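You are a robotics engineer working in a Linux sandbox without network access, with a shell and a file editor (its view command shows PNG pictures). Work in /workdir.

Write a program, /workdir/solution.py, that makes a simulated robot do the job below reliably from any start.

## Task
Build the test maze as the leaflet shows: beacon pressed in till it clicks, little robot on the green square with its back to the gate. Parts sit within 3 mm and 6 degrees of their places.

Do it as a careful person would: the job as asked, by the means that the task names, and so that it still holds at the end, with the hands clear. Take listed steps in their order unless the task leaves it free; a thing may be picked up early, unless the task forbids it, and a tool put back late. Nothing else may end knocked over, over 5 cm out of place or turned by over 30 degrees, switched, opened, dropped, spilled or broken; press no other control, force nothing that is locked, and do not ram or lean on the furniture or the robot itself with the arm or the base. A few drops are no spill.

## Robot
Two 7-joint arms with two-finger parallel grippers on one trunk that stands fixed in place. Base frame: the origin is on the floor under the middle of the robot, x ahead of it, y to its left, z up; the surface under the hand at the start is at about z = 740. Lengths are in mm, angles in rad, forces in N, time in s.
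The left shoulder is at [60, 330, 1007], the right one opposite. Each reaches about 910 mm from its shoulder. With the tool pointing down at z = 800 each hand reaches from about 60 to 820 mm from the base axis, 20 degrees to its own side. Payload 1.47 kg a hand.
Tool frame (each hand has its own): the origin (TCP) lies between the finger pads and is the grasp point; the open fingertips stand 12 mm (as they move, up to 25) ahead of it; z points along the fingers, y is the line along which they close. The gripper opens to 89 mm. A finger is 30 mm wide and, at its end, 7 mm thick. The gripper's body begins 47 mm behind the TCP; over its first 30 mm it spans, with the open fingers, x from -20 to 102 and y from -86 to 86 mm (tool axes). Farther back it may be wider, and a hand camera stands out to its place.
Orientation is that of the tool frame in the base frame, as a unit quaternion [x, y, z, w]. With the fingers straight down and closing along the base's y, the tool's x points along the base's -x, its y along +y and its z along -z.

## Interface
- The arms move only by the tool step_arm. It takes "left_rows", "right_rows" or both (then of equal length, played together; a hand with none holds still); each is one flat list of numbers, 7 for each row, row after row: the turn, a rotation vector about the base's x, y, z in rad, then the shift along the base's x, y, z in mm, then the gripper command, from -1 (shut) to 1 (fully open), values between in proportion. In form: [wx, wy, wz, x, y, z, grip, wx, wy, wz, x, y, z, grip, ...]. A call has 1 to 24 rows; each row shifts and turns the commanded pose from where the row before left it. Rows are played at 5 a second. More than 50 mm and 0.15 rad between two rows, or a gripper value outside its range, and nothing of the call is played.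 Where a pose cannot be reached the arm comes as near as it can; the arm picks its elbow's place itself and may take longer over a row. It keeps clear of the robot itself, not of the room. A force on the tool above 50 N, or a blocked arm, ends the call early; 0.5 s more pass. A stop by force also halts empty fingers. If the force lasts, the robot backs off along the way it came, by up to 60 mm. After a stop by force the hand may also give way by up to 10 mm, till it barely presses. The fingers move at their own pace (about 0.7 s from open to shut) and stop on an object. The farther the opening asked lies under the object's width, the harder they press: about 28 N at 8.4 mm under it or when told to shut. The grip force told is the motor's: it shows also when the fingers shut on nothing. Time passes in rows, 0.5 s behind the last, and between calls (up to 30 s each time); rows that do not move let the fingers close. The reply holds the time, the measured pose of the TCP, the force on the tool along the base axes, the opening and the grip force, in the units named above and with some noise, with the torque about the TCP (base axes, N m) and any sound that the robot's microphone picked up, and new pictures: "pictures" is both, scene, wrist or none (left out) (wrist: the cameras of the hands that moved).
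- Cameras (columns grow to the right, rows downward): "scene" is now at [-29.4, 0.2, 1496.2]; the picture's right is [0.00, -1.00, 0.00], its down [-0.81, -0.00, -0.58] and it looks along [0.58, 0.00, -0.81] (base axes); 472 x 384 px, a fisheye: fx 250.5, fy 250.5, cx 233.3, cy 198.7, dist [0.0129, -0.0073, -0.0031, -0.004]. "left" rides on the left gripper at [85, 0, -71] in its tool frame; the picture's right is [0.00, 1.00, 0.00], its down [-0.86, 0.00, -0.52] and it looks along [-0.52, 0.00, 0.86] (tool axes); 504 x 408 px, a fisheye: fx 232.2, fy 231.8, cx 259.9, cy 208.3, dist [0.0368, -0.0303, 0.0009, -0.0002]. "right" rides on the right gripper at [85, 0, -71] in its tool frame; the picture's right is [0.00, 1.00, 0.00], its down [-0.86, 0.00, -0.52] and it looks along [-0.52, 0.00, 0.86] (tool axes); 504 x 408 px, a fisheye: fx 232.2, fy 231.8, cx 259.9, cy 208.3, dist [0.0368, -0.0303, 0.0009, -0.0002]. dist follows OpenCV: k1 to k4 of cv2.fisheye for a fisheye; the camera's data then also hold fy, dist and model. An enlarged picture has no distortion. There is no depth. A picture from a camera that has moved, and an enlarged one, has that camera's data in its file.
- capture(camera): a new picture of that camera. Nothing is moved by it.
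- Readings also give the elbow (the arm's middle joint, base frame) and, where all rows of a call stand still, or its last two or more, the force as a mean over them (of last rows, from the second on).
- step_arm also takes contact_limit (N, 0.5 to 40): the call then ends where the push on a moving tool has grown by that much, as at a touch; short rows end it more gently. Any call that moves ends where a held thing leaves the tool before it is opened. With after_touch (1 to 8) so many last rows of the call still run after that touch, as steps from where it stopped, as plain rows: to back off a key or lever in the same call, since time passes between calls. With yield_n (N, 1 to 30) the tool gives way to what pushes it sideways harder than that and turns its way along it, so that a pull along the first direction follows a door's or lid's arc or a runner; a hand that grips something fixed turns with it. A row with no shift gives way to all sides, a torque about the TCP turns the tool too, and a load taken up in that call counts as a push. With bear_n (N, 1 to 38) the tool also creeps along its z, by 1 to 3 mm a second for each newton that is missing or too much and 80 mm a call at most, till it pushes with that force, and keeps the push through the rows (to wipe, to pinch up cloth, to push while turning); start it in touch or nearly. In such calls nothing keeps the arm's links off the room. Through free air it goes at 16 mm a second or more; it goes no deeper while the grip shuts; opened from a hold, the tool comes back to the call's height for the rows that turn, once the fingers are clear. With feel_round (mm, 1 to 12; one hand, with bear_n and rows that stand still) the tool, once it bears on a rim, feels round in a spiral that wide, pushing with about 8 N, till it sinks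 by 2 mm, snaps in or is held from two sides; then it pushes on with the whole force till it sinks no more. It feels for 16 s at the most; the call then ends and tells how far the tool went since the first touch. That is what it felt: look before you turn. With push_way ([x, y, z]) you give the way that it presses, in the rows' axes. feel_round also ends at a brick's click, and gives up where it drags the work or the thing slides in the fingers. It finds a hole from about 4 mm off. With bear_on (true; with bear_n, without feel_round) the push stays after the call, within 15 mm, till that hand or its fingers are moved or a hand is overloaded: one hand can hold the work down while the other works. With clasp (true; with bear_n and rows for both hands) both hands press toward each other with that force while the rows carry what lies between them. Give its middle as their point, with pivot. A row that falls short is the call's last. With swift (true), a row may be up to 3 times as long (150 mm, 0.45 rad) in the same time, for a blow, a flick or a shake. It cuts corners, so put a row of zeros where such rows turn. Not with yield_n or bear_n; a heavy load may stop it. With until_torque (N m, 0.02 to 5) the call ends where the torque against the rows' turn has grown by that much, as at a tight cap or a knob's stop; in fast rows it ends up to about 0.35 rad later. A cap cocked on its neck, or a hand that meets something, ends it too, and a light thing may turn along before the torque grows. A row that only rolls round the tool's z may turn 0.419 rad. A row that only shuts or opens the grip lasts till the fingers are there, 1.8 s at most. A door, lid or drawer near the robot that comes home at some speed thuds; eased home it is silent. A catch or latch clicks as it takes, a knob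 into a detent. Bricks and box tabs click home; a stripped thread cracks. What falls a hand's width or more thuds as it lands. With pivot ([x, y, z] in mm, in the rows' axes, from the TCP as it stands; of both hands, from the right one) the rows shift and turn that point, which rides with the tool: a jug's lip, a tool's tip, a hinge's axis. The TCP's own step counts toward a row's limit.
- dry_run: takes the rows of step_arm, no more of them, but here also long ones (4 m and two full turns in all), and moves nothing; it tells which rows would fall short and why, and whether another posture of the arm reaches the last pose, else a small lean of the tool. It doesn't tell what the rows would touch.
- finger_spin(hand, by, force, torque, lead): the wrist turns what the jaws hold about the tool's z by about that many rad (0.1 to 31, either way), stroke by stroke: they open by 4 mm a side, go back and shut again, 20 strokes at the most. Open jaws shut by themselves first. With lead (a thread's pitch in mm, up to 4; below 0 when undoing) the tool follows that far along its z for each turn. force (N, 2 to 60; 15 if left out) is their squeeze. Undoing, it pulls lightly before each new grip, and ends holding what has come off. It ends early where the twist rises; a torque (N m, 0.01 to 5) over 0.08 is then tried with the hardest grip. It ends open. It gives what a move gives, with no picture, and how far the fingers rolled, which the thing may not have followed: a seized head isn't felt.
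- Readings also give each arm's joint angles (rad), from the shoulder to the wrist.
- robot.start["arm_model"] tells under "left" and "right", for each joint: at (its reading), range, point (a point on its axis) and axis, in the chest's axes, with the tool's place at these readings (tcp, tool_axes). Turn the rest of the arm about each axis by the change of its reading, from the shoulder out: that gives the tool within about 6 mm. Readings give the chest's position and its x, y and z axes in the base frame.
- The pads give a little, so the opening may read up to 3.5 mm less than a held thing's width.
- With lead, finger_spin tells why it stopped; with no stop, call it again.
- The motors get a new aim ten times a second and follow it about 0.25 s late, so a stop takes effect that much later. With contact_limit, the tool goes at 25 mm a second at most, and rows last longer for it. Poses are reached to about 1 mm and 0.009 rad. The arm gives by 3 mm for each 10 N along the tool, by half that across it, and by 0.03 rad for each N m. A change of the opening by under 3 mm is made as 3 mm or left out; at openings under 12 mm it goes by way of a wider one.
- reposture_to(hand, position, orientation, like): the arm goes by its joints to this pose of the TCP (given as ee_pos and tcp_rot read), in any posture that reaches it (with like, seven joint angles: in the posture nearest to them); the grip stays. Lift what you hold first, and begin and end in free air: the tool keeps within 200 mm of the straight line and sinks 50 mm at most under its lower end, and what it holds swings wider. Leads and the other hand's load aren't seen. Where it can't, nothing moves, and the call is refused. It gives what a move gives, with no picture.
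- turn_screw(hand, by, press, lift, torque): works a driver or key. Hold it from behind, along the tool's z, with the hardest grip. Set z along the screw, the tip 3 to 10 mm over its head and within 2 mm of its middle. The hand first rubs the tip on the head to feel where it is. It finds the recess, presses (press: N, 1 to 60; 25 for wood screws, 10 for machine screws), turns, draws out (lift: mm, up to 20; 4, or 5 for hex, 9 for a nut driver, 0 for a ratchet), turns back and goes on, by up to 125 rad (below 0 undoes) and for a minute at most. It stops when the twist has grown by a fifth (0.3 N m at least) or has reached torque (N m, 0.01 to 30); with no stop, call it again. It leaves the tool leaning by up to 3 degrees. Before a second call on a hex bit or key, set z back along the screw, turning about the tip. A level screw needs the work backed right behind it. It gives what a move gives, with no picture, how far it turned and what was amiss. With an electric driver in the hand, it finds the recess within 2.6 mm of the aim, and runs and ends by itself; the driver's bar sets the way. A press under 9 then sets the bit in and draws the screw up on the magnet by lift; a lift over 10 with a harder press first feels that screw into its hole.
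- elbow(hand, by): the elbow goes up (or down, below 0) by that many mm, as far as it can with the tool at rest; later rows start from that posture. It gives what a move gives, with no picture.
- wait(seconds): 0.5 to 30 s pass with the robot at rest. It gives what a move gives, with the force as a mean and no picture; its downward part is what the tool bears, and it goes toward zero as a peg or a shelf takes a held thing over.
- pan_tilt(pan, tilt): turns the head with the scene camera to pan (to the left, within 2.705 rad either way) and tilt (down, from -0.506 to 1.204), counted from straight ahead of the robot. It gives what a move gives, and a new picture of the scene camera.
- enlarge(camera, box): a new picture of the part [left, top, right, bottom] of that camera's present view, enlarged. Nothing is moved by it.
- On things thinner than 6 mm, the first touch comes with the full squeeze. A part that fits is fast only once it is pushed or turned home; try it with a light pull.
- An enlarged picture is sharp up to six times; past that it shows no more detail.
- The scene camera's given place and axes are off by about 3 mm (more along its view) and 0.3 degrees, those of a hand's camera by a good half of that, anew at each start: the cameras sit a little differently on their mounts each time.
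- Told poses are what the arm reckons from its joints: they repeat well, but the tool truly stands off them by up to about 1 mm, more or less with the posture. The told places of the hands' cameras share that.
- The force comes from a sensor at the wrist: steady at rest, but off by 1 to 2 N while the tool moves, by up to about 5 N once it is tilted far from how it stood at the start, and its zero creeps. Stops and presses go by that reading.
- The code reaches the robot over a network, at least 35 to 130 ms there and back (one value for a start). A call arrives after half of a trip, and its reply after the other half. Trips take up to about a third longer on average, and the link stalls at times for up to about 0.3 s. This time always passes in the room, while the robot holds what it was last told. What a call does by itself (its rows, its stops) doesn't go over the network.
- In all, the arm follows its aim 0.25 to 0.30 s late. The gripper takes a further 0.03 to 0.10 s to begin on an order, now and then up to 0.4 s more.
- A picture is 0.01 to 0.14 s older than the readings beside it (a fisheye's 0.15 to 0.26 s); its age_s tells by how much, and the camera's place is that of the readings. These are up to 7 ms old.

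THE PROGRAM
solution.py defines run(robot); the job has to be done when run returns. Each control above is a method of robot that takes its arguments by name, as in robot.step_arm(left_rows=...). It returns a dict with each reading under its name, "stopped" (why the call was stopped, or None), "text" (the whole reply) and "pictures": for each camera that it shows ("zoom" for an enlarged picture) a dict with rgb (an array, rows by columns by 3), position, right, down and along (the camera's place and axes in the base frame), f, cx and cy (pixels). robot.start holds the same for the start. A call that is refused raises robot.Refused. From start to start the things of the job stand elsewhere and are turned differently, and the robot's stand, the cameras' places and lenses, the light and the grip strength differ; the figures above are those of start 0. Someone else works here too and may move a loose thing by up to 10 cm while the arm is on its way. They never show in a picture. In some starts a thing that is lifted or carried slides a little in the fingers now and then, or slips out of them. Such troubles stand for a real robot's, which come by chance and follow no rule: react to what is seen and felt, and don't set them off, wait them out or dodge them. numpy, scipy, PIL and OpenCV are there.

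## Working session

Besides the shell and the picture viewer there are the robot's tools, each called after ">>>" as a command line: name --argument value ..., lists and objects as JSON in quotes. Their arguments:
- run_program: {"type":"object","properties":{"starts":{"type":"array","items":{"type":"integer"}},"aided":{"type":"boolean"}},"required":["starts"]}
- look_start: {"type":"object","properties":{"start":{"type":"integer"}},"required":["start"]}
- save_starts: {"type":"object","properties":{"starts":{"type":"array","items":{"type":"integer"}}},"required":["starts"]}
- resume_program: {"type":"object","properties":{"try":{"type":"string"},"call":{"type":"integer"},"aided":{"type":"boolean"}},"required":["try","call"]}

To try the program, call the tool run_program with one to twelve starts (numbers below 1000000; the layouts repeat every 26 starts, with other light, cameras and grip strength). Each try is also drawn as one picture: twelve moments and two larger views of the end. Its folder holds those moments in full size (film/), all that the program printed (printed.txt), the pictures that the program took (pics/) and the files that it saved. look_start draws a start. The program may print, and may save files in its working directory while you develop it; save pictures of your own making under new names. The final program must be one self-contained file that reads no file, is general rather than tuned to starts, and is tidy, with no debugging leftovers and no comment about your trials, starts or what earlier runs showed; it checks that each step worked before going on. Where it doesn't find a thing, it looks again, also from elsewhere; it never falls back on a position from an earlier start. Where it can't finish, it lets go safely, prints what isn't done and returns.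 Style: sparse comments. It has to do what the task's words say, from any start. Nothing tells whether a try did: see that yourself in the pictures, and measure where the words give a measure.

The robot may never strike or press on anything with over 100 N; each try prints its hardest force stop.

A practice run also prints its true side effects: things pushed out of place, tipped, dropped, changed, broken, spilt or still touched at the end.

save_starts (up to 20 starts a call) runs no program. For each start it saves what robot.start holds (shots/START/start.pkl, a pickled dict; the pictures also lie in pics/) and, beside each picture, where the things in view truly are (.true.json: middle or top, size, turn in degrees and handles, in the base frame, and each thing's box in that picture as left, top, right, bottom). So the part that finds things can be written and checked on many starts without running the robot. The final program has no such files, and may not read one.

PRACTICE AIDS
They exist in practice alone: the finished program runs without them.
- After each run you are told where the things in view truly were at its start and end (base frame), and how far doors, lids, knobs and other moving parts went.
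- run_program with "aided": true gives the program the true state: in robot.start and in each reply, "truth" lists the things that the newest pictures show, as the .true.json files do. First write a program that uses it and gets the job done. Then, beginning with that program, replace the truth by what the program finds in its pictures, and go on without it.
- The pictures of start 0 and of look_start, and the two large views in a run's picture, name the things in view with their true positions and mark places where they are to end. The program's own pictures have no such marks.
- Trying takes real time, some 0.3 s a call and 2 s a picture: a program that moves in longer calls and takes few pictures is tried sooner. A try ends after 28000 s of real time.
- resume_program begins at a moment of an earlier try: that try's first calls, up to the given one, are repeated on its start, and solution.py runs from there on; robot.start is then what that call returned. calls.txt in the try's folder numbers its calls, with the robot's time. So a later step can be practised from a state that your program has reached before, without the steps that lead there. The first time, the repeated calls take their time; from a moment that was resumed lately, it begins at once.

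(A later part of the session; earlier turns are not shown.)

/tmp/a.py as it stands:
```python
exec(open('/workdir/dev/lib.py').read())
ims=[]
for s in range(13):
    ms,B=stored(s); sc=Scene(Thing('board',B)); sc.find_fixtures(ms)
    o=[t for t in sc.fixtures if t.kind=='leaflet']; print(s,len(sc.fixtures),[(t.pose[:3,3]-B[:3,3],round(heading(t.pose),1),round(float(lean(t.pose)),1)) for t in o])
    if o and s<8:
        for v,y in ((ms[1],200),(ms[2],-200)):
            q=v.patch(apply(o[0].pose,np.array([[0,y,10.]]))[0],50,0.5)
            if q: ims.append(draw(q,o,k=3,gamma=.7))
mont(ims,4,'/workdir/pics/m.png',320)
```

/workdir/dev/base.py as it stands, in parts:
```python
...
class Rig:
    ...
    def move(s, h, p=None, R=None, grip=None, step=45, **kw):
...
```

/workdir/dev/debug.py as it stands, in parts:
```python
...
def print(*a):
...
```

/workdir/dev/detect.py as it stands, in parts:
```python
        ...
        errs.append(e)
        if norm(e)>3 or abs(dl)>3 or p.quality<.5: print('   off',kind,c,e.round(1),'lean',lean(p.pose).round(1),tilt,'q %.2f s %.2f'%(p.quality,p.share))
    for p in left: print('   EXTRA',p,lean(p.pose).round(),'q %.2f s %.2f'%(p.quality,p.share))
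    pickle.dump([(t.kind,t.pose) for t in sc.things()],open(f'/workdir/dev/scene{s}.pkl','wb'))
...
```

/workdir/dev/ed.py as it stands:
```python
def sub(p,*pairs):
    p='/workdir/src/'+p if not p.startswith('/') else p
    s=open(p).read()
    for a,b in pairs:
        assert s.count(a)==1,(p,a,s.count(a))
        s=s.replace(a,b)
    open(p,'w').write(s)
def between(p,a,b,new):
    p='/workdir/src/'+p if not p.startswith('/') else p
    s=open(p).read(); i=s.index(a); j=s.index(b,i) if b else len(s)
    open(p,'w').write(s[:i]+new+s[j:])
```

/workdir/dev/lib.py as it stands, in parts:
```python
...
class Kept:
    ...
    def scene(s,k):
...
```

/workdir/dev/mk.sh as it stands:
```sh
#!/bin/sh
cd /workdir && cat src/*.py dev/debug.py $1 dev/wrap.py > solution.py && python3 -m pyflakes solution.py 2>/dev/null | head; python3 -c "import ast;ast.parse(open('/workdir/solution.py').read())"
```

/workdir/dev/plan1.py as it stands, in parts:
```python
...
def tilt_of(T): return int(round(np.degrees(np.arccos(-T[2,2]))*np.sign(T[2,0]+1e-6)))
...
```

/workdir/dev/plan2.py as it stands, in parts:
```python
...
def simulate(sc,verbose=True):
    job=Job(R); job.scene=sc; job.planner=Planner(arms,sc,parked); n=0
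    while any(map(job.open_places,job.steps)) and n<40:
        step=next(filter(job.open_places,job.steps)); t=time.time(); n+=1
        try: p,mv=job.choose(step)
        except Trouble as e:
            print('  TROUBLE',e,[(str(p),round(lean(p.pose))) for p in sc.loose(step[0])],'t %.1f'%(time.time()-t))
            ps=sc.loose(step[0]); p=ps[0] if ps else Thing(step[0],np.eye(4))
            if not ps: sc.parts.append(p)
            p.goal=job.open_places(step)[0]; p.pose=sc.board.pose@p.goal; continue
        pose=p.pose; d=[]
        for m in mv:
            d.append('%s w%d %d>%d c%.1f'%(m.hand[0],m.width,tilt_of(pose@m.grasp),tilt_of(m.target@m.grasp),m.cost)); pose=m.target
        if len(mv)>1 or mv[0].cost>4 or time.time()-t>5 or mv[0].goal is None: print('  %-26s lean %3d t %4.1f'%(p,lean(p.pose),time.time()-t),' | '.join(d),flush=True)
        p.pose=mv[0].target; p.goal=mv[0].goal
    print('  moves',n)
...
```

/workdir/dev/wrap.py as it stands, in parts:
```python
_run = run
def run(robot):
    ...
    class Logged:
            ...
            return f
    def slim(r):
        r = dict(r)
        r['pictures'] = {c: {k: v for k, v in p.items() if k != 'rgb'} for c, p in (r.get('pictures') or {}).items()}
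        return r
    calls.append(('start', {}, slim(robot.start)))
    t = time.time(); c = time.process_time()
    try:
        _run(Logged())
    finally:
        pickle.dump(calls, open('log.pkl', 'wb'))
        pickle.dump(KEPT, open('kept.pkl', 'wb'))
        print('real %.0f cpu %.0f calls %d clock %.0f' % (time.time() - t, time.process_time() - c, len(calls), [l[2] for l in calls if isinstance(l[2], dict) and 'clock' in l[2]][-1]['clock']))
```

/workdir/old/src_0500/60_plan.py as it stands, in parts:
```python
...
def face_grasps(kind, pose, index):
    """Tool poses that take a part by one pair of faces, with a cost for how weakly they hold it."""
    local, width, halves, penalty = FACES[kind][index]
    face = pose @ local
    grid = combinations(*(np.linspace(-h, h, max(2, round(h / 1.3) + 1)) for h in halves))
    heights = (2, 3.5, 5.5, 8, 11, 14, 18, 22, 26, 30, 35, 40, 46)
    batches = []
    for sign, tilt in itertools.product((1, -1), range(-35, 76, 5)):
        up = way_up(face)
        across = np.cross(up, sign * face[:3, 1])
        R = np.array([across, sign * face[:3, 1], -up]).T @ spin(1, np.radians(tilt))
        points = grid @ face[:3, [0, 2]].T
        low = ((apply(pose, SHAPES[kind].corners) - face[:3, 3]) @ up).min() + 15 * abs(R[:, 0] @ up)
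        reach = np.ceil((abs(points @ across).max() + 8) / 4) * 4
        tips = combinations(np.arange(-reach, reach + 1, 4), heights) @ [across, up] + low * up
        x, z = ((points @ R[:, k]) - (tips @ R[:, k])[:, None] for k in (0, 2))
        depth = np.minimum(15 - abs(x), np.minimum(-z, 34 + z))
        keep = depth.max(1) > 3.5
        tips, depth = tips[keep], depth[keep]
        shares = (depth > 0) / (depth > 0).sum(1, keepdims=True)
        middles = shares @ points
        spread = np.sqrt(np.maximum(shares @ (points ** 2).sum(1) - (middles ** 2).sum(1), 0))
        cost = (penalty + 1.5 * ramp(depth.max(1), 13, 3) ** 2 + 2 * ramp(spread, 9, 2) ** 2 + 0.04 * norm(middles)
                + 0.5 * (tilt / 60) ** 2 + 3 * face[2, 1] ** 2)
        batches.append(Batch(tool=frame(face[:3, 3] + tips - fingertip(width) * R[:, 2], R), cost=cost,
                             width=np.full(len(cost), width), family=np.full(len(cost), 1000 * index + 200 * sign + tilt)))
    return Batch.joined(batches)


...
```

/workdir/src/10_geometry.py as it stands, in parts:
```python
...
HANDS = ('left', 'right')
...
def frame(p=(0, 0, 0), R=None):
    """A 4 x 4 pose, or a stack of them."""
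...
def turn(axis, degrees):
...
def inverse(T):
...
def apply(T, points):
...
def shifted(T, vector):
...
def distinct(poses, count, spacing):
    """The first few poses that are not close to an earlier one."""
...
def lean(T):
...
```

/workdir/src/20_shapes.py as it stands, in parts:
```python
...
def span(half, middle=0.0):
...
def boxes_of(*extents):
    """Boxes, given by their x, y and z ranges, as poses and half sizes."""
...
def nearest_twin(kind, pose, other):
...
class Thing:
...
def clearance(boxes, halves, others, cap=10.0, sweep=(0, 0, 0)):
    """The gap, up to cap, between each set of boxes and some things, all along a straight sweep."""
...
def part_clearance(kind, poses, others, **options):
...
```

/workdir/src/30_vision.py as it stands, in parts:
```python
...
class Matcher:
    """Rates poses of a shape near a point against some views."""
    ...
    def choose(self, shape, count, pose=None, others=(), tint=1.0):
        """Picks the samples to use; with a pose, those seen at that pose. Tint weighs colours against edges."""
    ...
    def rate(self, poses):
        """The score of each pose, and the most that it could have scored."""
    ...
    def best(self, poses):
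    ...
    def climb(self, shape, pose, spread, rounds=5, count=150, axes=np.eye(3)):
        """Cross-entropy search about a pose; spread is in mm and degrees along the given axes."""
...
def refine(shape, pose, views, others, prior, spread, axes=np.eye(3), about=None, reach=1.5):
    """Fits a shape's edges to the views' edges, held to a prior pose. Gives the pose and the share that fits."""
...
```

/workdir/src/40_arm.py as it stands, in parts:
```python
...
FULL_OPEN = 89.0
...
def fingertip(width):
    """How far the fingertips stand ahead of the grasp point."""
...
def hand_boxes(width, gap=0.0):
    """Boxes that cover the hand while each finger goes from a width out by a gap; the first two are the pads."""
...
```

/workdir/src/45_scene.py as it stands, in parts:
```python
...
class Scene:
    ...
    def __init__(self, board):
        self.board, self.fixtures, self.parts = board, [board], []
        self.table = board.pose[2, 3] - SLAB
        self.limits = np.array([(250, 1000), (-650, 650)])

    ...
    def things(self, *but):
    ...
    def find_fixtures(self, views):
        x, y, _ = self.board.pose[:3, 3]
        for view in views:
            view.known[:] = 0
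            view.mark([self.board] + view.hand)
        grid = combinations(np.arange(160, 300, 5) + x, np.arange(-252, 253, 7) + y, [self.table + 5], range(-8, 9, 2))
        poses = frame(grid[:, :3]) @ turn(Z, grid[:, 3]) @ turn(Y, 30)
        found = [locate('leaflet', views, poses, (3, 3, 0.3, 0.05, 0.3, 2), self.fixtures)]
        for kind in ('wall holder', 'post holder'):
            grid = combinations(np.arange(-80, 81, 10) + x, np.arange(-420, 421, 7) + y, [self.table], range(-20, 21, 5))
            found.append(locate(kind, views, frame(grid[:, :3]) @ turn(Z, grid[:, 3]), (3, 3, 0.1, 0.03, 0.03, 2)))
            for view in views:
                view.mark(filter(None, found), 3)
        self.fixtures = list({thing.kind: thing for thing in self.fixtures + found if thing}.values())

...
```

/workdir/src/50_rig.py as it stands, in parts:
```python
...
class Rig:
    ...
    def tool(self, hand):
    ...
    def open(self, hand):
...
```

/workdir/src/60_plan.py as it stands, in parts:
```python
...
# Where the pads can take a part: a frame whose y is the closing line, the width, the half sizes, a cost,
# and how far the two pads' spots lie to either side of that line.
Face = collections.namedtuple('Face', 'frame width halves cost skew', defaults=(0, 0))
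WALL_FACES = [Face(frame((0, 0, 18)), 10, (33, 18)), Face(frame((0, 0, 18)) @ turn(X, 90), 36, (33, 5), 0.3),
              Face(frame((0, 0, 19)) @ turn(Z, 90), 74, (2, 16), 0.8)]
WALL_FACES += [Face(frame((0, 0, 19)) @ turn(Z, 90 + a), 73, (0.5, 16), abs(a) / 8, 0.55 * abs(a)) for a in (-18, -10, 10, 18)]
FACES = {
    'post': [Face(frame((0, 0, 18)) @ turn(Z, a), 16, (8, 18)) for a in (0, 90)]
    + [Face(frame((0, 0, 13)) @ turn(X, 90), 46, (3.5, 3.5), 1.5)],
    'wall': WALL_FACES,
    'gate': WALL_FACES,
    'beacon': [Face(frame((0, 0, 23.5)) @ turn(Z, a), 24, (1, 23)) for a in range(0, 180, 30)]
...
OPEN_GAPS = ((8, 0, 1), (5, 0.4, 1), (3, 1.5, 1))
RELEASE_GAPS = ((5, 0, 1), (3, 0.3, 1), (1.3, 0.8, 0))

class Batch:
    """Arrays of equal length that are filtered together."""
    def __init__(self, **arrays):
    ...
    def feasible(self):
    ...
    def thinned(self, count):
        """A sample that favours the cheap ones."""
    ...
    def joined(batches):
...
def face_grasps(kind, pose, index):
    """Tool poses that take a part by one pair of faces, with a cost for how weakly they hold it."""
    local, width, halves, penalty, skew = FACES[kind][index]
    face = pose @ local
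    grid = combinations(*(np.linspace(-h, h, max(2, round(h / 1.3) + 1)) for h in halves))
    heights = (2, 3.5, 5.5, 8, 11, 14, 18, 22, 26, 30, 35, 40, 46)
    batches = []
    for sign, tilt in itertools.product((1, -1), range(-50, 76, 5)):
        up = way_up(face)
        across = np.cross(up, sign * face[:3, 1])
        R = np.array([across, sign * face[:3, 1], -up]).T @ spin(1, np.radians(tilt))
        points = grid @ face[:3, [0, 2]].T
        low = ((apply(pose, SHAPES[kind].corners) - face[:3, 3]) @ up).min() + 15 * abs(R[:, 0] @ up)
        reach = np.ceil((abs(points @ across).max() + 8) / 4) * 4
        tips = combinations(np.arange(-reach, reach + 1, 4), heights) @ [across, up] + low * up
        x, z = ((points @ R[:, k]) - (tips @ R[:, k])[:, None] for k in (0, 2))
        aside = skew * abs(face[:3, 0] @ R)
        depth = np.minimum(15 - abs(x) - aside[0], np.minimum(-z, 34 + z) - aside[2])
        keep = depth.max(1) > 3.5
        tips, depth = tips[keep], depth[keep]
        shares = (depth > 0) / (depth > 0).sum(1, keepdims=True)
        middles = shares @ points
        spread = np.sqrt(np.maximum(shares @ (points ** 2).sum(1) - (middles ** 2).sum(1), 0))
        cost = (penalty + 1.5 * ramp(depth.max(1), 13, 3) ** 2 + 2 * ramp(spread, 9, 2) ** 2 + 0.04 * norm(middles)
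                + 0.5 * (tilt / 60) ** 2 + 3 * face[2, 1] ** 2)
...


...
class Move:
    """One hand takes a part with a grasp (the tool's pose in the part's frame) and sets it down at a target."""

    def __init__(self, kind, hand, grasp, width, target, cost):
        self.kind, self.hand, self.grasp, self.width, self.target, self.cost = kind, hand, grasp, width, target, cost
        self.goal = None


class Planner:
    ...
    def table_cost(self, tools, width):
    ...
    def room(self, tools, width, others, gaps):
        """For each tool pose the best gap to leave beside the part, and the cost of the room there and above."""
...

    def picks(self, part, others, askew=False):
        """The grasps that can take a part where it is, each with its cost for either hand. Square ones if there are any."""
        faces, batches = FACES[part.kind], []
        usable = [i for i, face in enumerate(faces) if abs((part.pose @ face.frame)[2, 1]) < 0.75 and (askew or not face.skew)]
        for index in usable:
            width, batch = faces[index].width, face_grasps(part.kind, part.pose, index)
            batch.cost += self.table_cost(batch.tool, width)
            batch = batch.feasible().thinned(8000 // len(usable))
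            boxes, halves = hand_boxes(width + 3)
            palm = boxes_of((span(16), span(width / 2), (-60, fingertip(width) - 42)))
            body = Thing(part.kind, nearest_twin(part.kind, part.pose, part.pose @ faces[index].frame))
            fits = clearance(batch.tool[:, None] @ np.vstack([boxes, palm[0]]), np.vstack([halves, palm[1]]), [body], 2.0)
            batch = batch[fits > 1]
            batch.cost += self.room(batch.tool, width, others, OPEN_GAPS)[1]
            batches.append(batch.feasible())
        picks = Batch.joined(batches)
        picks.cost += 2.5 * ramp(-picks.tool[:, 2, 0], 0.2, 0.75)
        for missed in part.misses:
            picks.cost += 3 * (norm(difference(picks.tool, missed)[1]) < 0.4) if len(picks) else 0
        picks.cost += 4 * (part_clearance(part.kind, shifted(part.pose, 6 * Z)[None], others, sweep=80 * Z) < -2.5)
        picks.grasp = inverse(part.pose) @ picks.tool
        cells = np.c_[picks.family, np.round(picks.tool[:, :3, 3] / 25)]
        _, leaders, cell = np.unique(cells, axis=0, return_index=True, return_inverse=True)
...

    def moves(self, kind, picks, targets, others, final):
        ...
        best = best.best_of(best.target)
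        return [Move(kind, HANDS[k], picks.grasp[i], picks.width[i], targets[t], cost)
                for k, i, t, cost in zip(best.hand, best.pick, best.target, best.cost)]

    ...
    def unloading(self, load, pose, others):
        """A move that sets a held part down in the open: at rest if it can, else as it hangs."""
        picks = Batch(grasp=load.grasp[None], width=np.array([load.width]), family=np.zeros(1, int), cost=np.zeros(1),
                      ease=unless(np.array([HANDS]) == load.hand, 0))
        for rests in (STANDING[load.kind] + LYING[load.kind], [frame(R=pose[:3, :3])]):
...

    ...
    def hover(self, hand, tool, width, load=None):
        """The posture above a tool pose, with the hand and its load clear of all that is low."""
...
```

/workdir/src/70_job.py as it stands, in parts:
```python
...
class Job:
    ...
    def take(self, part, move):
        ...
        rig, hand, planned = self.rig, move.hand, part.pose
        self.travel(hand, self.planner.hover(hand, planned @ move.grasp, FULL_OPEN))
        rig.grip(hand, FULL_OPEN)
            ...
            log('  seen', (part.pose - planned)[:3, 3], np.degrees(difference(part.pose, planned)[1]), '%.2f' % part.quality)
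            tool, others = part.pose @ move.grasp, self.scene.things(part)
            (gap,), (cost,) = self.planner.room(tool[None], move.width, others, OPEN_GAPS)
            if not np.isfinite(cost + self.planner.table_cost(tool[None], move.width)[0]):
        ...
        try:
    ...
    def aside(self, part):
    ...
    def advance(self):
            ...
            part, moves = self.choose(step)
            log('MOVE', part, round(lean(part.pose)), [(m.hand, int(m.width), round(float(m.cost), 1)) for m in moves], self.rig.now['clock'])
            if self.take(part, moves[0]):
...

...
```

View /workdir/pics/m.png

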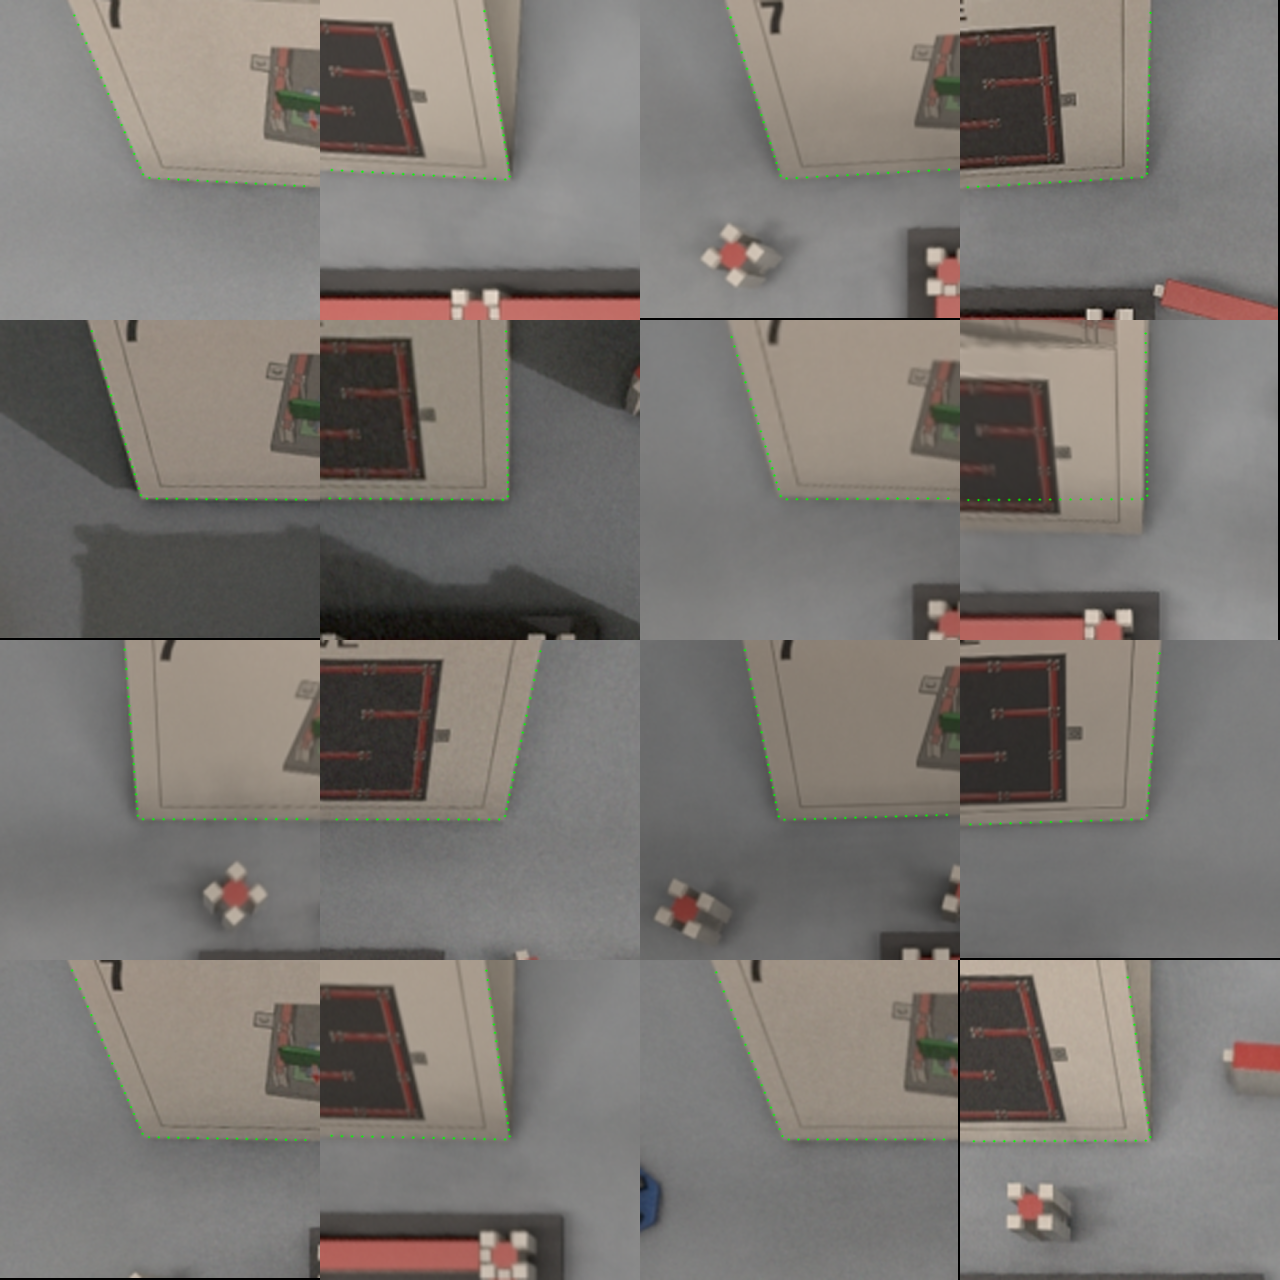

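```bash
cd /workdir && cat > /tmp/e6.py <<'E'
exec(open('/workdir/dev/ed.py').read())
between('45_scene.py',"    pose = matcher.choose(shape, 150, poses[len","def lowest",'''    starts = distinct(matcher.choose(shape, 200, poses[len(poses) // 2]).best(poses)[:100], 5, 4)
    middle = apply(starts[0], shape.middle[None])[0]
    matcher = Matcher(views, middle, shape.radius + 30, 1.5).choose(shape, 400, starts[0], others)
    pose = matcher.best(np.array([matcher.climb(shape, start, (4, 4, 0, 0, 0, 2), 6) for start in starts]))[0]
    pose, _ = refine(shape, pose, views, others, pose, spread, reach=2.5)
    score, most = matcher.rate(pose[None])
    return Thing(kind, pose) if score[0] > 0.35 * most[0] else None


''')
E
python3 /tmp/e6.py; time python3 /tmp/a.py
```

```text
0 4 [(array([191.25, 119.59,  -9.35]), np.float64(-3.1), 30.3)]
1 4 [(array([176.1 ,  26.49,  -9.38]), np.float64(3.2), 30.2)]
2 4 [(array([192.41,  57.63,  -9.5 ]), np.float64(-0.5), 30.1)]
3 4 [(array([173.59,  30.4 ,  -9.89]), np.float64(-1.7), 30.1)]
4 4 [(array([196.03,  -0.14,  -9.37]), np.float64(0.1), 30.3)]
5 4 [(array([195.59,  16.27,  -9.63]), np.float64(1.8), 30.1)]
6 4 [(array([177.72,  45.11,  -9.71]), np.float64(-1.1), 30.2)]
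7 4 [(array([197.54,  68.86,  -9.96]), np.float64(-0.1), 30.0)]
8 4 [(array([196.29,  -0.04,  -9.18]), np.float64(0.0), 30.3)]
9 4 [(array([170.43,  42.59,  -9.83]), np.float64(-0.3), 30.1)]
10 4 [(array([198.69,   3.34,  -9.53]), np.float64(1.2), 30.1)]
11 4 [(array([190.3 , -22.07,  -9.4 ]), np.float64(3.5), 30.1)]
12 4 [(array([192.29,  46.22,  -9.9 ]), np.float64(-2.3), 30.1)]
real	0m23.526s
user	0m36.880s
sys	0m0.324s
```

```bash
cd /workdir && cat > /tmp/e7.py <<'E'
exec(open('/workdir/dev/ed.py').read())
sub('45_scene.py',("np.arange(160, 300, 5)","np.arange(150, 300, 5)"))
sub('60_plan.py',
("""# and how far the two pads' spots lie to either side of that line.
Face = collections.namedtuple('Face', 'frame width halves cost skew', defaults=(0, 0))""",
"""# and the angle by which the part swings round as the fingers shut.
Face = collections.namedtuple('Face', 'frame width halves cost swing', defaults=(0, 0))"""),
("WALL_FACES += [Face(frame((0, 0, 19)) @ turn(Z, 90 + a), 73, (0.5, 16), abs(a) / 8, 0.55 * abs(a)) for a in (-18, -10, 10, 18)]",
 "WALL_FACES += [Face(frame((0, 0, 18)), 10, (8, 18), abs(a) / 10, a) for a in (-50, -35, -20, 20, 35, 50)]"),
("    local, width, halves, penalty, skew = FACES[kind][index]\n    face = pose @ local\n",
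 "    local, width, halves, penalty, _ = FACES[kind][index]\n    face = pose @ local\n"),
("        aside = skew * abs(face[:3, 0] @ R)\n        depth = np.minimum(15 - abs(x) - aside[0], np.minimum(-z, 34 + z) - aside[2])\n",
 "        depth = np.minimum(15 - abs(x), np.minimum(-z, 34 + z))\n"),
("RELEASE_GAPS = (","WIDE_GAPS = ((36, 0, 1),)\nRELEASE_GAPS = ("),
("""    def __init__(self, kind, hand, grasp, width, target, cost):
        self.kind, self.hand, self.grasp, self.width, self.target, self.cost = kind, hand, grasp, width, target, cost
        self.goal = None
""","""    def __init__(self, kind, hand, pick, target, cost):
        self.kind, self.hand, self.target, self.cost, self.goal = kind, hand, target, cost, None
        self.grasp, self.width, self.swing = pick.grasp, pick.width, pick.swing

    def tool_at(self, pose):
        return pose @ turn(Z, self.swing) @ self.grasp
"""),
("Move(kind, HANDS[k], picks.grasp[i], picks.width[i], targets[t], cost)","Move(kind, HANDS[k], picks[i], targets[t], cost)"),
("family=np.zeros(1, int), cost=np.zeros(1),\n                      ease=","family=np.zeros(1, int), cost=np.zeros(1),\n                      swing=np.zeros(1), ease="),
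)
between('60_plan.py',"    def picks(self","        picks = Batch.joined(batches)",'''    def picks(self, part, others, askew=False):
        """The grasps that can take a part where it is, each with its cost for either hand. Square ones if there are any."""
        kind, batches = part.kind, []
        askew_too = askew and abs(part.pose[2, 2]) > 0.95
        usable = [(i, face) for i, face in enumerate(FACES[kind])
                  if abs((part.pose @ face.frame)[2, 1]) < 0.75 and (askew_too or not face.swing)]
        for index, face in usable:
            pose, width = part.pose @ turn(Z, face.swing), face.width
            batch = face_grasps(kind, pose, index)
            batch.cost += self.table_cost(batch.tool, width)
            batch = batch.feasible().thinned(8000 // len(usable))
            boxes, halves = hand_boxes(width + 3)
            palm = boxes_of((span(16), span(width / 2), (-60, fingertip(width) - 42)))
            body = Thing(kind, nearest_twin(kind, pose, pose @ face.frame))
            fits = clearance(batch.tool[:, None] @ np.vstack([boxes, palm[0]]), np.vstack([halves, palm[1]]), [body], 2.0)
            batch = batch[(fits > 1) & (not face.swing or part_clearance(kind, shifted(pose, 4 * Z)[None], others)[0] > 2)]
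            batch.cost += self.room(batch.tool, width, others, WIDE_GAPS if face.swing else OPEN_GAPS)[1]
            batch.grasp, batch.swing = inverse(pose) @ batch.tool, np.full(len(batch), face.swing)
            batches.append(batch.feasible())
''')
sub('60_plan.py',("        picks.grasp = inverse(part.pose) @ picks.tool\n",""))
sub('70_job.py',
("self.planner.hover(hand, planned @ move.grasp, FULL_OPEN)","self.planner.hover(hand, move.tool_at(planned), FULL_OPEN)"),
("tool, others = part.pose @ move.grasp, self.scene.things(part)","tool, others = move.tool_at(part.pose), self.scene.things(part)"),
("self.planner.room(tool[None], move.width, others, OPEN_GAPS)","self.planner.room(tool[None], move.width, others, WIDE_GAPS if move.swing else OPEN_GAPS)"),
("(m.hand, int(m.width), round","(m.hand, int(m.width), int(m.swing), round"))
sub('/workdir/dev/plan2.py',("d.append('%s w%d %d>%d c%.1f'%(m.hand[0],m.width,tilt_of(pose@m.grasp)","d.append('%s w%d s%d %d>%d c%.1f'%(m.hand[0],m.width,m.swing,tilt_of(m.tool_at(pose))"))
sub('/workdir/dev/detect.py',("'q %.2f s %.2f'%(p.quality,p.share))\n    for p in left: print('   EXTRA',p,lean(p.pose).round(),'q %.2f s %.2f'%(p.quality,p.share))","'q %.2f'%p.quality)\n    for p in left: print('   EXTRA',p,lean(p.pose).round(),'q %.2f'%p.quality)"))
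E
python3 /tmp/e7.py; export OMP_NUM_THREADS=1; python3 dev/detect.py 0 1 2 3 4 5 6 > /tmp/p1.txt & python3 dev/detect.py 7 8 9 10 11 12 > /tmp/p2.txt; wait; cat /tmp/p1.txt /tmp/p2.txt | cut -c1-120 | grep -v "off.*q 0.[3-9]" ;  python3 dev/plan2.py 1 4 | cut -c1-150 & python3 dev/plan2.py 9 10 > /tmp/p2.txt; wait; cat /tmp/p2.txt
```

```text
0 t 2.2 12.2 [-638  619] [('leaf', 191.0, 120.0, -3.1), ('wall', -1.0, -301.0, 0.1), ('post', -16.0, 300.0, -0.0)]
   EXTRA wall at [362, -325, 759] 2.0 q 0.67
   EXTRA wall at [980, -63, 745] 90.0 q 0.89
1 t 2.0 10.8 [-628  634] [('leaf', 176.0, 26.0, 3.2), ('wall', -1.0, -299.0, 0.1), ('post', -16.0, 300.0, 0.0)]
2 t 1.9 13.9 [-641  630] [('leaf', 192.0, 58.0, -0.5), ('wall', -2.0, -301.0, -0.1), ('post', -16.0, 300.0, 0.1)]
3 t 1.9 12.9 [-592  633] [('leaf', 174.0, 30.0, -1.7), ('wall', -2.0, -301.0, 0.0), ('post', -16.0, 300.0, -0.0)]
4 t 2.0 12.9 [-633  589] [('leaf', 196.0, -0.0, 0.0), ('wall', -1.0, -300.0, 0.3), ('post', -16.0, 300.0, 0.0)]
   EXTRA beacon at [777, 50, 752] 90.0 q 0.67
5 t 2.0 12.9 [-636  637] [('leaf', 196.0, 16.0, 1.8), ('wall', -1.0, -301.0, 0.0), ('post', -16.0, 300.0, -0.0)]
6 t 2.0 11.6 [-538  640] [('leaf', 178.0, 45.0, -1.1), ('wall', -1.0, -300.0, 0.1), ('post', -16.0, 300.0, -0.0)]
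7 t 2.2 13.8 [-588  648] [('leaf', 198.0, 69.0, -0.1), ('wall', -1.0, -300.0, 0.0), ('post', -16.0, 300.0, -0.0)]
8 t 2.0 11.8 [-636  633] [('leaf', 196.0, -0.0, 0.0), ('wall', -1.0, -300.0, 0.1), ('post', -16.0, 300.0, -0.0)]
9 t 1.9 11.6 [-634  592] [('leaf', 170.0, 43.0, -0.3), ('wall', -2.0, -300.0, 0.1), ('post', -16.0, 300.0, -0.0)]
10 t 2.0 11.3 [-629  638] [('leaf', 199.0, 3.0, 1.2), ('wall', -2.0, -301.0, -0.0), ('post', -16.0, 300.0, -0.0)]
11 t 1.7 12.7 [-638  540] [('leaf', 190.0, -22.0, 3.5), ('wall', -1.0, -300.0, -0.0), ('post', -16.0, 300.0, 0.0)]
12 t 2.1 12.7 [-592  627] [('leaf', 192.0, 46.0, -2.3), ('wall', -1.0, -301.0, 0.1), ('post', -16.0, 300.0, -0.0)]
layout 1
  beacon at [557, 203, 751]  lean  90 t  1.6 l w72 s0 0>-1 c7.0 | l w24 s0 55>-35 c2.7
  wall at [893, -264, 758]   lean   0 t  0.9 r w10 s-35 40>40 c6.5
  gate at [533, -372, 745]   lean  90 t  3.9 r w74 s0 65>-25 c5.5 | r w10 s0 15>15 c5.4
  gate at [400, -425, 758]   lean   0 t  0.6 r w10 s0 20>20 c5.5
  moves 17
layout 4
  post at [580, 174, 748]    lean  89 t  2.4 l w16 s0 5>5 c1.9 | l w16 s0 65>-25 c2.1
  beacon at [777, 50, 752]   lean  90 t  1.4 l w72 s0 20>19 c8.7 | l w24 s0 50>-40 c3.2
  gate at [365, -342, 759]   lean   0 t  0.6 r w10 s0 -15>-15 c5.7
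  moves 17
layout 9
  beacon at [578, 151, 756]  lean  87 t  2.0 l w72 s0 -6>-5 c7.5 | l w24 s0 60>-30 c2.6
  wall at [884, -303, 758]   lean   0 t  0.8 r w10 s-20 50>50 c6.2
  gate at [439, -351, 758]   lean   0 t  0.7 r w10 s0 -10>-10 c5.0
  moves 16
layout 10
  beacon at [779, 161, 752]  lean  89 t  1.2 l w72 s0 20>21 c6.2 | l w24 s0 50>-40 c3.4
  gate at [398, -79, 759]    lean   0 t  0.6 l w10 s0 -10>-10 c5.2
  moves 16
```

```bash
cd /workdir && sed -i 's/np.array(\[(250, 1000), (-650, 650)\])/np.array([(250, 950), (-650, 650)])/' src/45_scene.py && cat > /tmp/e8.py <<'E'
exec(open('/workdir/dev/ed.py').read())
sub('/workdir/dev/wrap.py',("""        _run(Logged())
    finally:""","""        _run(Logged())
    except Exception:
        import traceback; print(traceback.format_exc())
    finally:"""))
E
python3 /tmp/e8.py; sh dev/mk.sh
```

```text
(no output)
```

>>> run_program --starts '[52,53,54,55,56,57]' --aided true

```text
start 52: the program ran to its end; ended at 781 s after 482 calls; force stops 0; side effects: none; picture: runs/024_start52/film.png
truly, at the start (base frame, mm): maze post middle [413.0, 236.0, 763.0], turned 91.0 degrees; maze post middle [562.0, 420.0, 763.0], turned -31.0 degrees; maze post middle [638.0, 397.0, 763.0], turned -11.0 degrees; maze post middle [707.0, 224.0, 763.0], turned 160.0 degrees; maze post middle [746.0, 238.0, 763.0], turned -23.0 degrees; maze post middle [439.0, 303.0, 763.0], turned 137.0 degrees; maze wall middle [389.0, -220.0, 758.0], turned 60.0 degrees; maze wall middle [698.0, -238.0, 763.0], turned -59.0 degrees; maze wall middle [874.0, -180.0, 758.0], turned 118.0 degrees; maze wall middle [480.0, -211.0, 758.0], turned 35.0 degrees; maze wall middle [376.0, -325.0, 758.0], turned 87.0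 degrees; maze wall middle [786.0, -277.0, 758.0], turned -78.0 degrees; green gate middle [464.0, -304.0, 758.0], turned -93.0 degrees; little robot middle [530.0, 497.0, 766.0], turned 47.0 degrees; beacon middle [435.0, 416.0, 752.0], turned -176.0 degrees; post holder middle [600.0, 300.0, 748.0], turned -90.0 degrees
truly, at the end (base frame, mm): maze post middle [574.0, -84.0, 768.0], turned 0.0 degrees; maze post middle [574.0, 84.0, 768.0], turned 0.0 degrees; maze post middle [658.0, 84.0, 768.0], turned 0.0 degrees; maze post middle [658.0, -84.0, 768.0], turned 180.0 degrees; maze post middle [658.0, 0.0, 768.0], turned 0.0 degrees; maze post middle [574.0, 0.0, 768.0], turned 180.0 degrees; maze wall middle [659.0, 41.0, 773.0], turned 90.0 degrees; maze wall middle [659.0, 125.0, 773.0], turned 90.0 degrees; maze wall middle [874.0, -180.0, 758.0], turned 118.0 degrees; maze wall middle [532.0, 84.0, 773.0], turned 0.0 degrees; maze wall middle [351.0, 100.0, 758.0], turned -3.0 degrees; maze wall middle [786.0, -277.0, 758.0], turned -78.0 degrees; green gate middle [464.0, -304.0, 758.0], turned -93.0 degrees; little robot middle [530.0, 497.0, 766.0], turned 47.0 degrees; beacon middle [700.0, 126.0, 782.0], turned 90.0 degrees
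The hand could not rise.
The hand could not rise.
The wall does not go in.
Something is in the way of the wall.
Something is in the way of the wall.
Something is in the way of the wall.
Something is in the way of the wall.
Something is in the way of the wall.
Not in place: 3 x wall, 1 x robot, 1 x gate.
The beacon was not heard to click.
real 713 cpu 69 calls 483 clock 781

start 53: the program ran to its end; ended at 1067 s after 678 calls; force stops 0; side effects: none; picture: runs/024_start53/film.png
truly, at the start (base frame, mm): maze post middle [748.0, 246.0, 763.0], turned 142.0 degrees; maze post middle [674.0, 218.0, 763.0], turned 169.0 degrees; maze post middle [642.0, 451.0, 763.0], turned 90.0 degrees; maze post middle [447.0, 315.0, 763.0], turned -40.0 degrees; maze post middle [555.0, 427.0, 763.0], turned 101.0 degrees; maze post middle [600.0, 421.0, 763.0], turned 87.0 degrees; maze wall middle [418.0, 63.0, 758.0], turned -100.0 degrees; maze wall middle [367.0, -252.0, 758.0], turned -115.0 degrees; maze wall middle [552.0, -223.0, 758.0], turned 159.0 degrees; maze wall middle [721.0, -431.0, 758.0], turned 73.0 degrees; maze wall middle [895.0, -265.0, 758.0], turned -113.0 degrees; maze wall middle [748.0, -222.0, 762.0], turned 74.0 degrees; green gate middle [534.0, -372.0, 745.0], turned -175.0 degrees; little robot middle [401.0, 368.0, 766.0], turned -82.0 degrees; beacon middle [557.0, 203.0, 752.0], turned 88.0 degrees; wall holder middle [615.0, -300.0, 747.0], turned -90.0 degrees
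truly, at the end (base frame, mm): maze post middle [574.0, -84.0, 768.0], turned 91.0 degrees; maze post middle [658.0, -84.0, 768.0], turned 180.0 degrees; maze post middle [574.0, 84.0, 768.0], turned 90.0 degrees; maze post middle [658.0, 0.0, 768.0], turned 90.0 degrees; maze post middle [658.0, 84.0, 768.0], turned 90.0 degrees; maze post middle [574.0, 0.0, 768.0], turned 89.0 degrees; maze wall middle [658.0, 126.0, 773.0], turned -90.0 degrees; maze wall middle [617.0, 0.0, 773.0], turned -1.0 degrees; maze wall middle [659.0, 43.0, 773.0], turned -90.0 degrees; maze wall middle [658.0, -125.0, 773.0], turned 90.0 degrees; maze wall middle [574.0, -42.0, 773.0], turned -90.0 degrees; maze wall middle [532.0, 85.0, 773.0], turned 0.0 degrees; green gate middle [490.0, 126.0, 773.0], turned 90.0 degrees; little robot middle [534.0, 126.0, 781.0], turned -90.0 degrees; beacon middle [700.0, 126.0, 781.0], turned -171.0 degrees
The hand could not rise.
The hand could not rise.
The wall does not go in.
real 916 cpu 90 calls 679 clock 1067

start 54: the program ran to its end; ended at 576 s after 413 calls; force stops 0; side effects: none; picture: runs/024_start54/film.png
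truly, at the start (base frame, mm): maze post middle [547.0, 422.0, 763.0], turned 140.0 degrees; maze post middle [655.0, 450.0, 763.0], turned -129.0 degrees; maze post middle [589.0, 395.0, 763.0], turned 64.0 degrees; maze post middle [396.0, 38.0, 763.0], turned -135.0 degrees; maze post middle [608.0, 214.0, 763.0], turned -92.0 degrees; maze post middle [502.0, 425.0, 763.0], turned 134.0 degrees; maze wall middle [439.0, -296.0, 745.0], turned -62.0 degrees; maze wall middle [536.0, -439.0, 758.0], turned -132.0 degrees; maze wall middle [868.0, -225.0, 758.0], turned 136.0 degrees; maze wall middle [368.0, -129.0, 758.0], turned 113.0 degrees; maze wall middle [488.0, -227.0, 758.0], turned 1.0 degrees; maze wall middle [632.0, -384.0, 758.0], turned 170.0 degrees; green gate middle [711.0, -221.0, 758.0], turned -8.0 degrees; little robot middle [338.0, 115.0, 766.0], turned 171.0 degrees; beacon middle [762.0, 351.0, 752.0], turned 24.0 degrees; post holder middle [600.0, 300.0, 748.0], turned -90.0 degrees
truly, at the end (base frame, mm): maze post middle [574.0, 84.0, 768.0], turned 90.0 degrees; maze post middle [574.0, -84.0, 768.0], turned -180.0 degrees; maze post middle [658.0, 84.0, 768.0], turned 90.0 degrees; maze post middle [658.0, -84.0, 768.0], turned 90.0 degrees; maze post middle [658.0, 0.0, 768.0], turned 0.0 degrees; maze post middle [574.0, 0.0, 768.0], turned 90.0 degrees; maze wall middle [439.0, -296.0, 745.0], turned -62.0 degrees; maze wall middle [536.0, -439.0, 758.0], turned -132.0 degrees; maze wall middle [868.0, -225.0, 758.0], turned 136.0 degrees; maze wall middle [368.0, -129.0, 758.0], turned 113.0 degrees; maze wall middle [488.0, -227.0, 758.0], turned 1.0 degrees; maze wall middle [632.0, -384.0, 758.0], turned 170.0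 degrees; green gate middle [711.0, -221.0, 758.0], turned -8.0 degrees; little robot middle [338.0, 115.0, 766.0], turned 171.0 degrees; beacon middle [577.0, 456.0, 752.0], turned 81.0 degrees
The post slipped out.
The hand could not rise.
The post slipped out.
The post slipped out.
The post slipped out.
A pose is out of reach.
A pose is out of reach.
A pose is out of reach.
A pose is out of reach.
A pose is out of reach.
A pose is out of reach.
Not in place: 1 x beacon, 3 x wall, 3 x wall, 1 x robot, 1 x gate.
The beacon was not heard to click.
real 554 cpu 88 calls 414 clock 576

start 55: the program ran to its end; ended at 1053 s after 683 calls; force stops 0; side effects: none; picture: runs/024_start55/film.png
truly, at the start (base frame, mm): maze post middle [585.0, 247.0, 763.0], turned -76.0 degrees; maze post middle [691.0, 444.0, 763.0], turned -9.0 degrees; maze post middle [545.0, 497.0, 763.0], turned 54.0 degrees; maze post middle [623.0, 264.0, 763.0], turned 31.0 degrees; maze post middle [738.0, 437.0, 763.0], turned -45.0 degrees; maze post middle [469.0, 328.0, 763.0], turned 43.0 degrees; maze wall middle [416.0, -232.0, 758.0], turned -91.0 degrees; maze wall middle [519.0, -380.0, 758.0], turned 51.0 degrees; maze wall middle [637.0, -313.0, 763.0], turned -138.0 degrees; maze wall middle [584.0, -154.0, 758.0], turned 4.0 degrees; maze wall middle [893.0, -223.0, 758.0], turned -63.0 degrees; maze wall middle [817.0, -212.0, 764.0], turned 5.0 degrees; green gate middle [413.0, -53.0, 758.0], turned -124.0 degrees; little robot middle [422.0, 149.0, 766.0], turned 167.0 degrees; beacon middle [500.0, 109.0, 752.0], turned 73.0 degrees
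truly, at the end (base frame, mm): maze post middle [708.0, 50.0, 768.0], turned 0.0 degrees; maze post middle [708.0, -34.0, 768.0], turned 0.0 degrees; maze post middle [624.0, 134.0, 768.0], turned 0.0 degrees; maze post middle [624.0, 50.0, 768.0], turned -90.0 degrees; maze post middle [708.0, 134.0, 768.0], turned -90.0 degrees; maze post middle [624.0, -34.0, 768.0], turned 91.0 degrees; maze wall middle [709.0, 92.0, 773.0], turned -90.0 degrees; maze wall middle [708.0, -76.0, 773.0], turned 90.0 degrees; maze wall middle [623.0, 8.0, 773.0], turned -90.0 degrees; maze wall middle [709.0, 176.0, 773.0], turned -90.0 degrees; maze wall middle [666.0, 50.0, 773.0], turned 0.0 degrees; maze wall middle [582.0, 134.0, 773.0], turned 0.0 degrees; green gate middle [540.0, 176.0, 773.0], turned -90.0 degrees; little robot middle [585.0, 176.0, 781.0], turned -90.0 degrees; beacon middle [750.0, 176.0, 782.0], turned -172.0 degrees
The post slipped out.
A post is not to be seen.
The beacon slipped out.
The beacon cannot be pressed.
The beacon cannot be pressed.
The wall slipped out.
The beacon was not heard to click.
real 887 cpu 114 calls 684 clock 1053

start 56: the program ran to its end; ended at 1019 s after 621 calls; force stops 0; side effects: none; picture: runs/024_start56/film.png
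truly, at the start (base frame, mm): maze post middle [452.0, 195.0, 763.0], turned 55.0 degrees; maze post middle [581.0, 174.0, 748.0], turned -129.0 degrees; maze post middle [698.0, 172.0, 763.0], turned 147.0 degrees; maze post middle [778.0, 123.0, 763.0], turned -138.0 degrees; maze post middle [788.0, -30.0, 763.0], turned 47.0 degrees; maze post middle [316.0, 286.0, 763.0], turned -76.0 degrees; maze wall middle [445.0, -269.0, 758.0], turned 60.0 degrees; maze wall middle [722.0, -271.0, 758.0], turned -166.0 degrees; maze wall middle [442.0, -84.0, 758.0], turned -45.0 degrees; maze wall middle [550.0, -449.0, 758.0], turned -136.0 degrees; maze wall middle [611.0, -459.0, 758.0], turned 84.0 degrees; maze wall middle [540.0, -283.0, 763.0], turned -56.0 degrees; green gate middle [366.0, -343.0, 758.0], turned 143.0 degrees; little robot middle [658.0, 444.0, 766.0], turned 144.0 degrees; wall holder middle [615.0, -350.0, 747.0], turned -90.0 degrees; post holder middle [600.0, 250.0, 748.0], turned -90.0 degrees
truly, at the end (base frame, mm): maze post middle [658.0, 34.0, 768.0], turned 90.0 degrees; maze post middle [574.0, -50.0, 768.0], turned 1.0 degrees; maze post middle [658.0, -50.0, 768.0], turned 180.0 degrees; maze post middle [574.0, -134.0, 768.0], turned 180.0 degrees; maze post middle [658.0, -134.0, 768.0], turned 0.0 degrees; maze post middle [574.0, 34.0, 768.0], turned -90.0 degrees; maze wall middle [533.0, 34.0, 773.0], turned 0.0 degrees; maze wall middle [658.0, -8.0, 773.0], turned -90.0 degrees; maze wall middle [658.0, 76.0, 773.0], turned -90.0 degrees; maze wall middle [575.0, -92.0, 773.0], turned -90.0 degrees; maze wall middle [659.0, -176.0, 773.0], turned -90.0 degrees; maze wall middle [617.0, -49.0, 773.0], turned 0.0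 degrees; green gate middle [491.0, 76.0, 773.0], turned 90.0 degrees; little robot middle [534.0, 78.0, 781.0], turned -90.0 degrees; beacon middle [700.0, 76.0, 782.0], turned -153.0 degrees
The hand could not rise.
The hand could not rise.
The wall slipped out.
The beacon was not heard to click.
real 871 cpu 96 calls 622 clock 1019

start 57: the program ran to its end; ended at 1146 s after 747 calls; force stops 0; side effects: none; picture: runs/024_start57/film.png
truly, at the start (base frame, mm): maze post middle [696.0, 392.0, 763.0], turned 35.0 degrees; maze post middle [460.0, 404.0, 763.0], turned -139.0 degrees; maze post middle [765.0, 255.0, 763.0], turned 154.0 degrees; maze post middle [397.0, 54.0, 763.0], turned 81.0 degrees; maze post middle [771.0, 152.0, 763.0], turned 75.0 degrees; maze post middle [776.0, -65.0, 763.0], turned 81.0 degrees; maze wall middle [386.0, -121.0, 758.0], turned 13.0 degrees; maze wall middle [520.0, -251.0, 765.0], turned 80.0 degrees; maze wall middle [447.0, -299.0, 762.0], turned -35.0 degrees; maze wall middle [793.0, -310.0, 745.0], turned 63.0 degrees; maze wall middle [678.0, -214.0, 758.0], turned -168.0 degrees; maze wall middle [529.0, -410.0, 758.0], turned -117.0 degrees; green gate middle [611.0, -366.0, 763.0], turned 78.0 degrees; little robot middle [567.0, 479.0, 766.0], turned 18.0 degrees; beacon middle [420.0, 149.0, 752.0], turned 71.0 degrees; post holder middle [600.0, 300.0, 748.0], turned -90.0 degrees
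truly, at the end (base frame, mm): maze post middle [658.0, 84.0, 768.0], turned 0.0 degrees; maze post middle [574.0, 84.0, 768.0], turned 179.0 degrees; maze post middle [574.0, 0.0, 768.0], turned 90.0 degrees; maze post middle [658.0, 0.0, 768.0], turned -92.0 degrees; maze post middle [658.0, -84.0, 768.0], turned 90.0 degrees; maze wall middle [658.0, 126.0, 773.0], turned -90.0 degrees; maze wall middle [659.0, 43.0, 773.0], turned 90.0 degrees; maze wall middle [616.0, 0.0, 773.0], turned -180.0 degrees; maze wall middle [574.0, -42.0, 773.0], turned -90.0 degrees; maze wall middle [532.0, 85.0, 773.0], turned -180.0 degrees; maze wall middle [659.0, -126.0, 773.0], turned 90.0 degrees; green gate middle [490.0, 126.0, 773.0], turned -90.0 degrees; little robot middle [534.0, 125.0, 781.0], turned -91.0 degrees; beacon middle [700.0, 126.0, 782.0], turned -116.0 degrees
The post slipped out.
The post slipped out.
The hand could not rise.
The hand could not rise.
The wall does not go in.
The beacon was not heard to click.
real 979 cpu 112 calls 748 clock 1146
```

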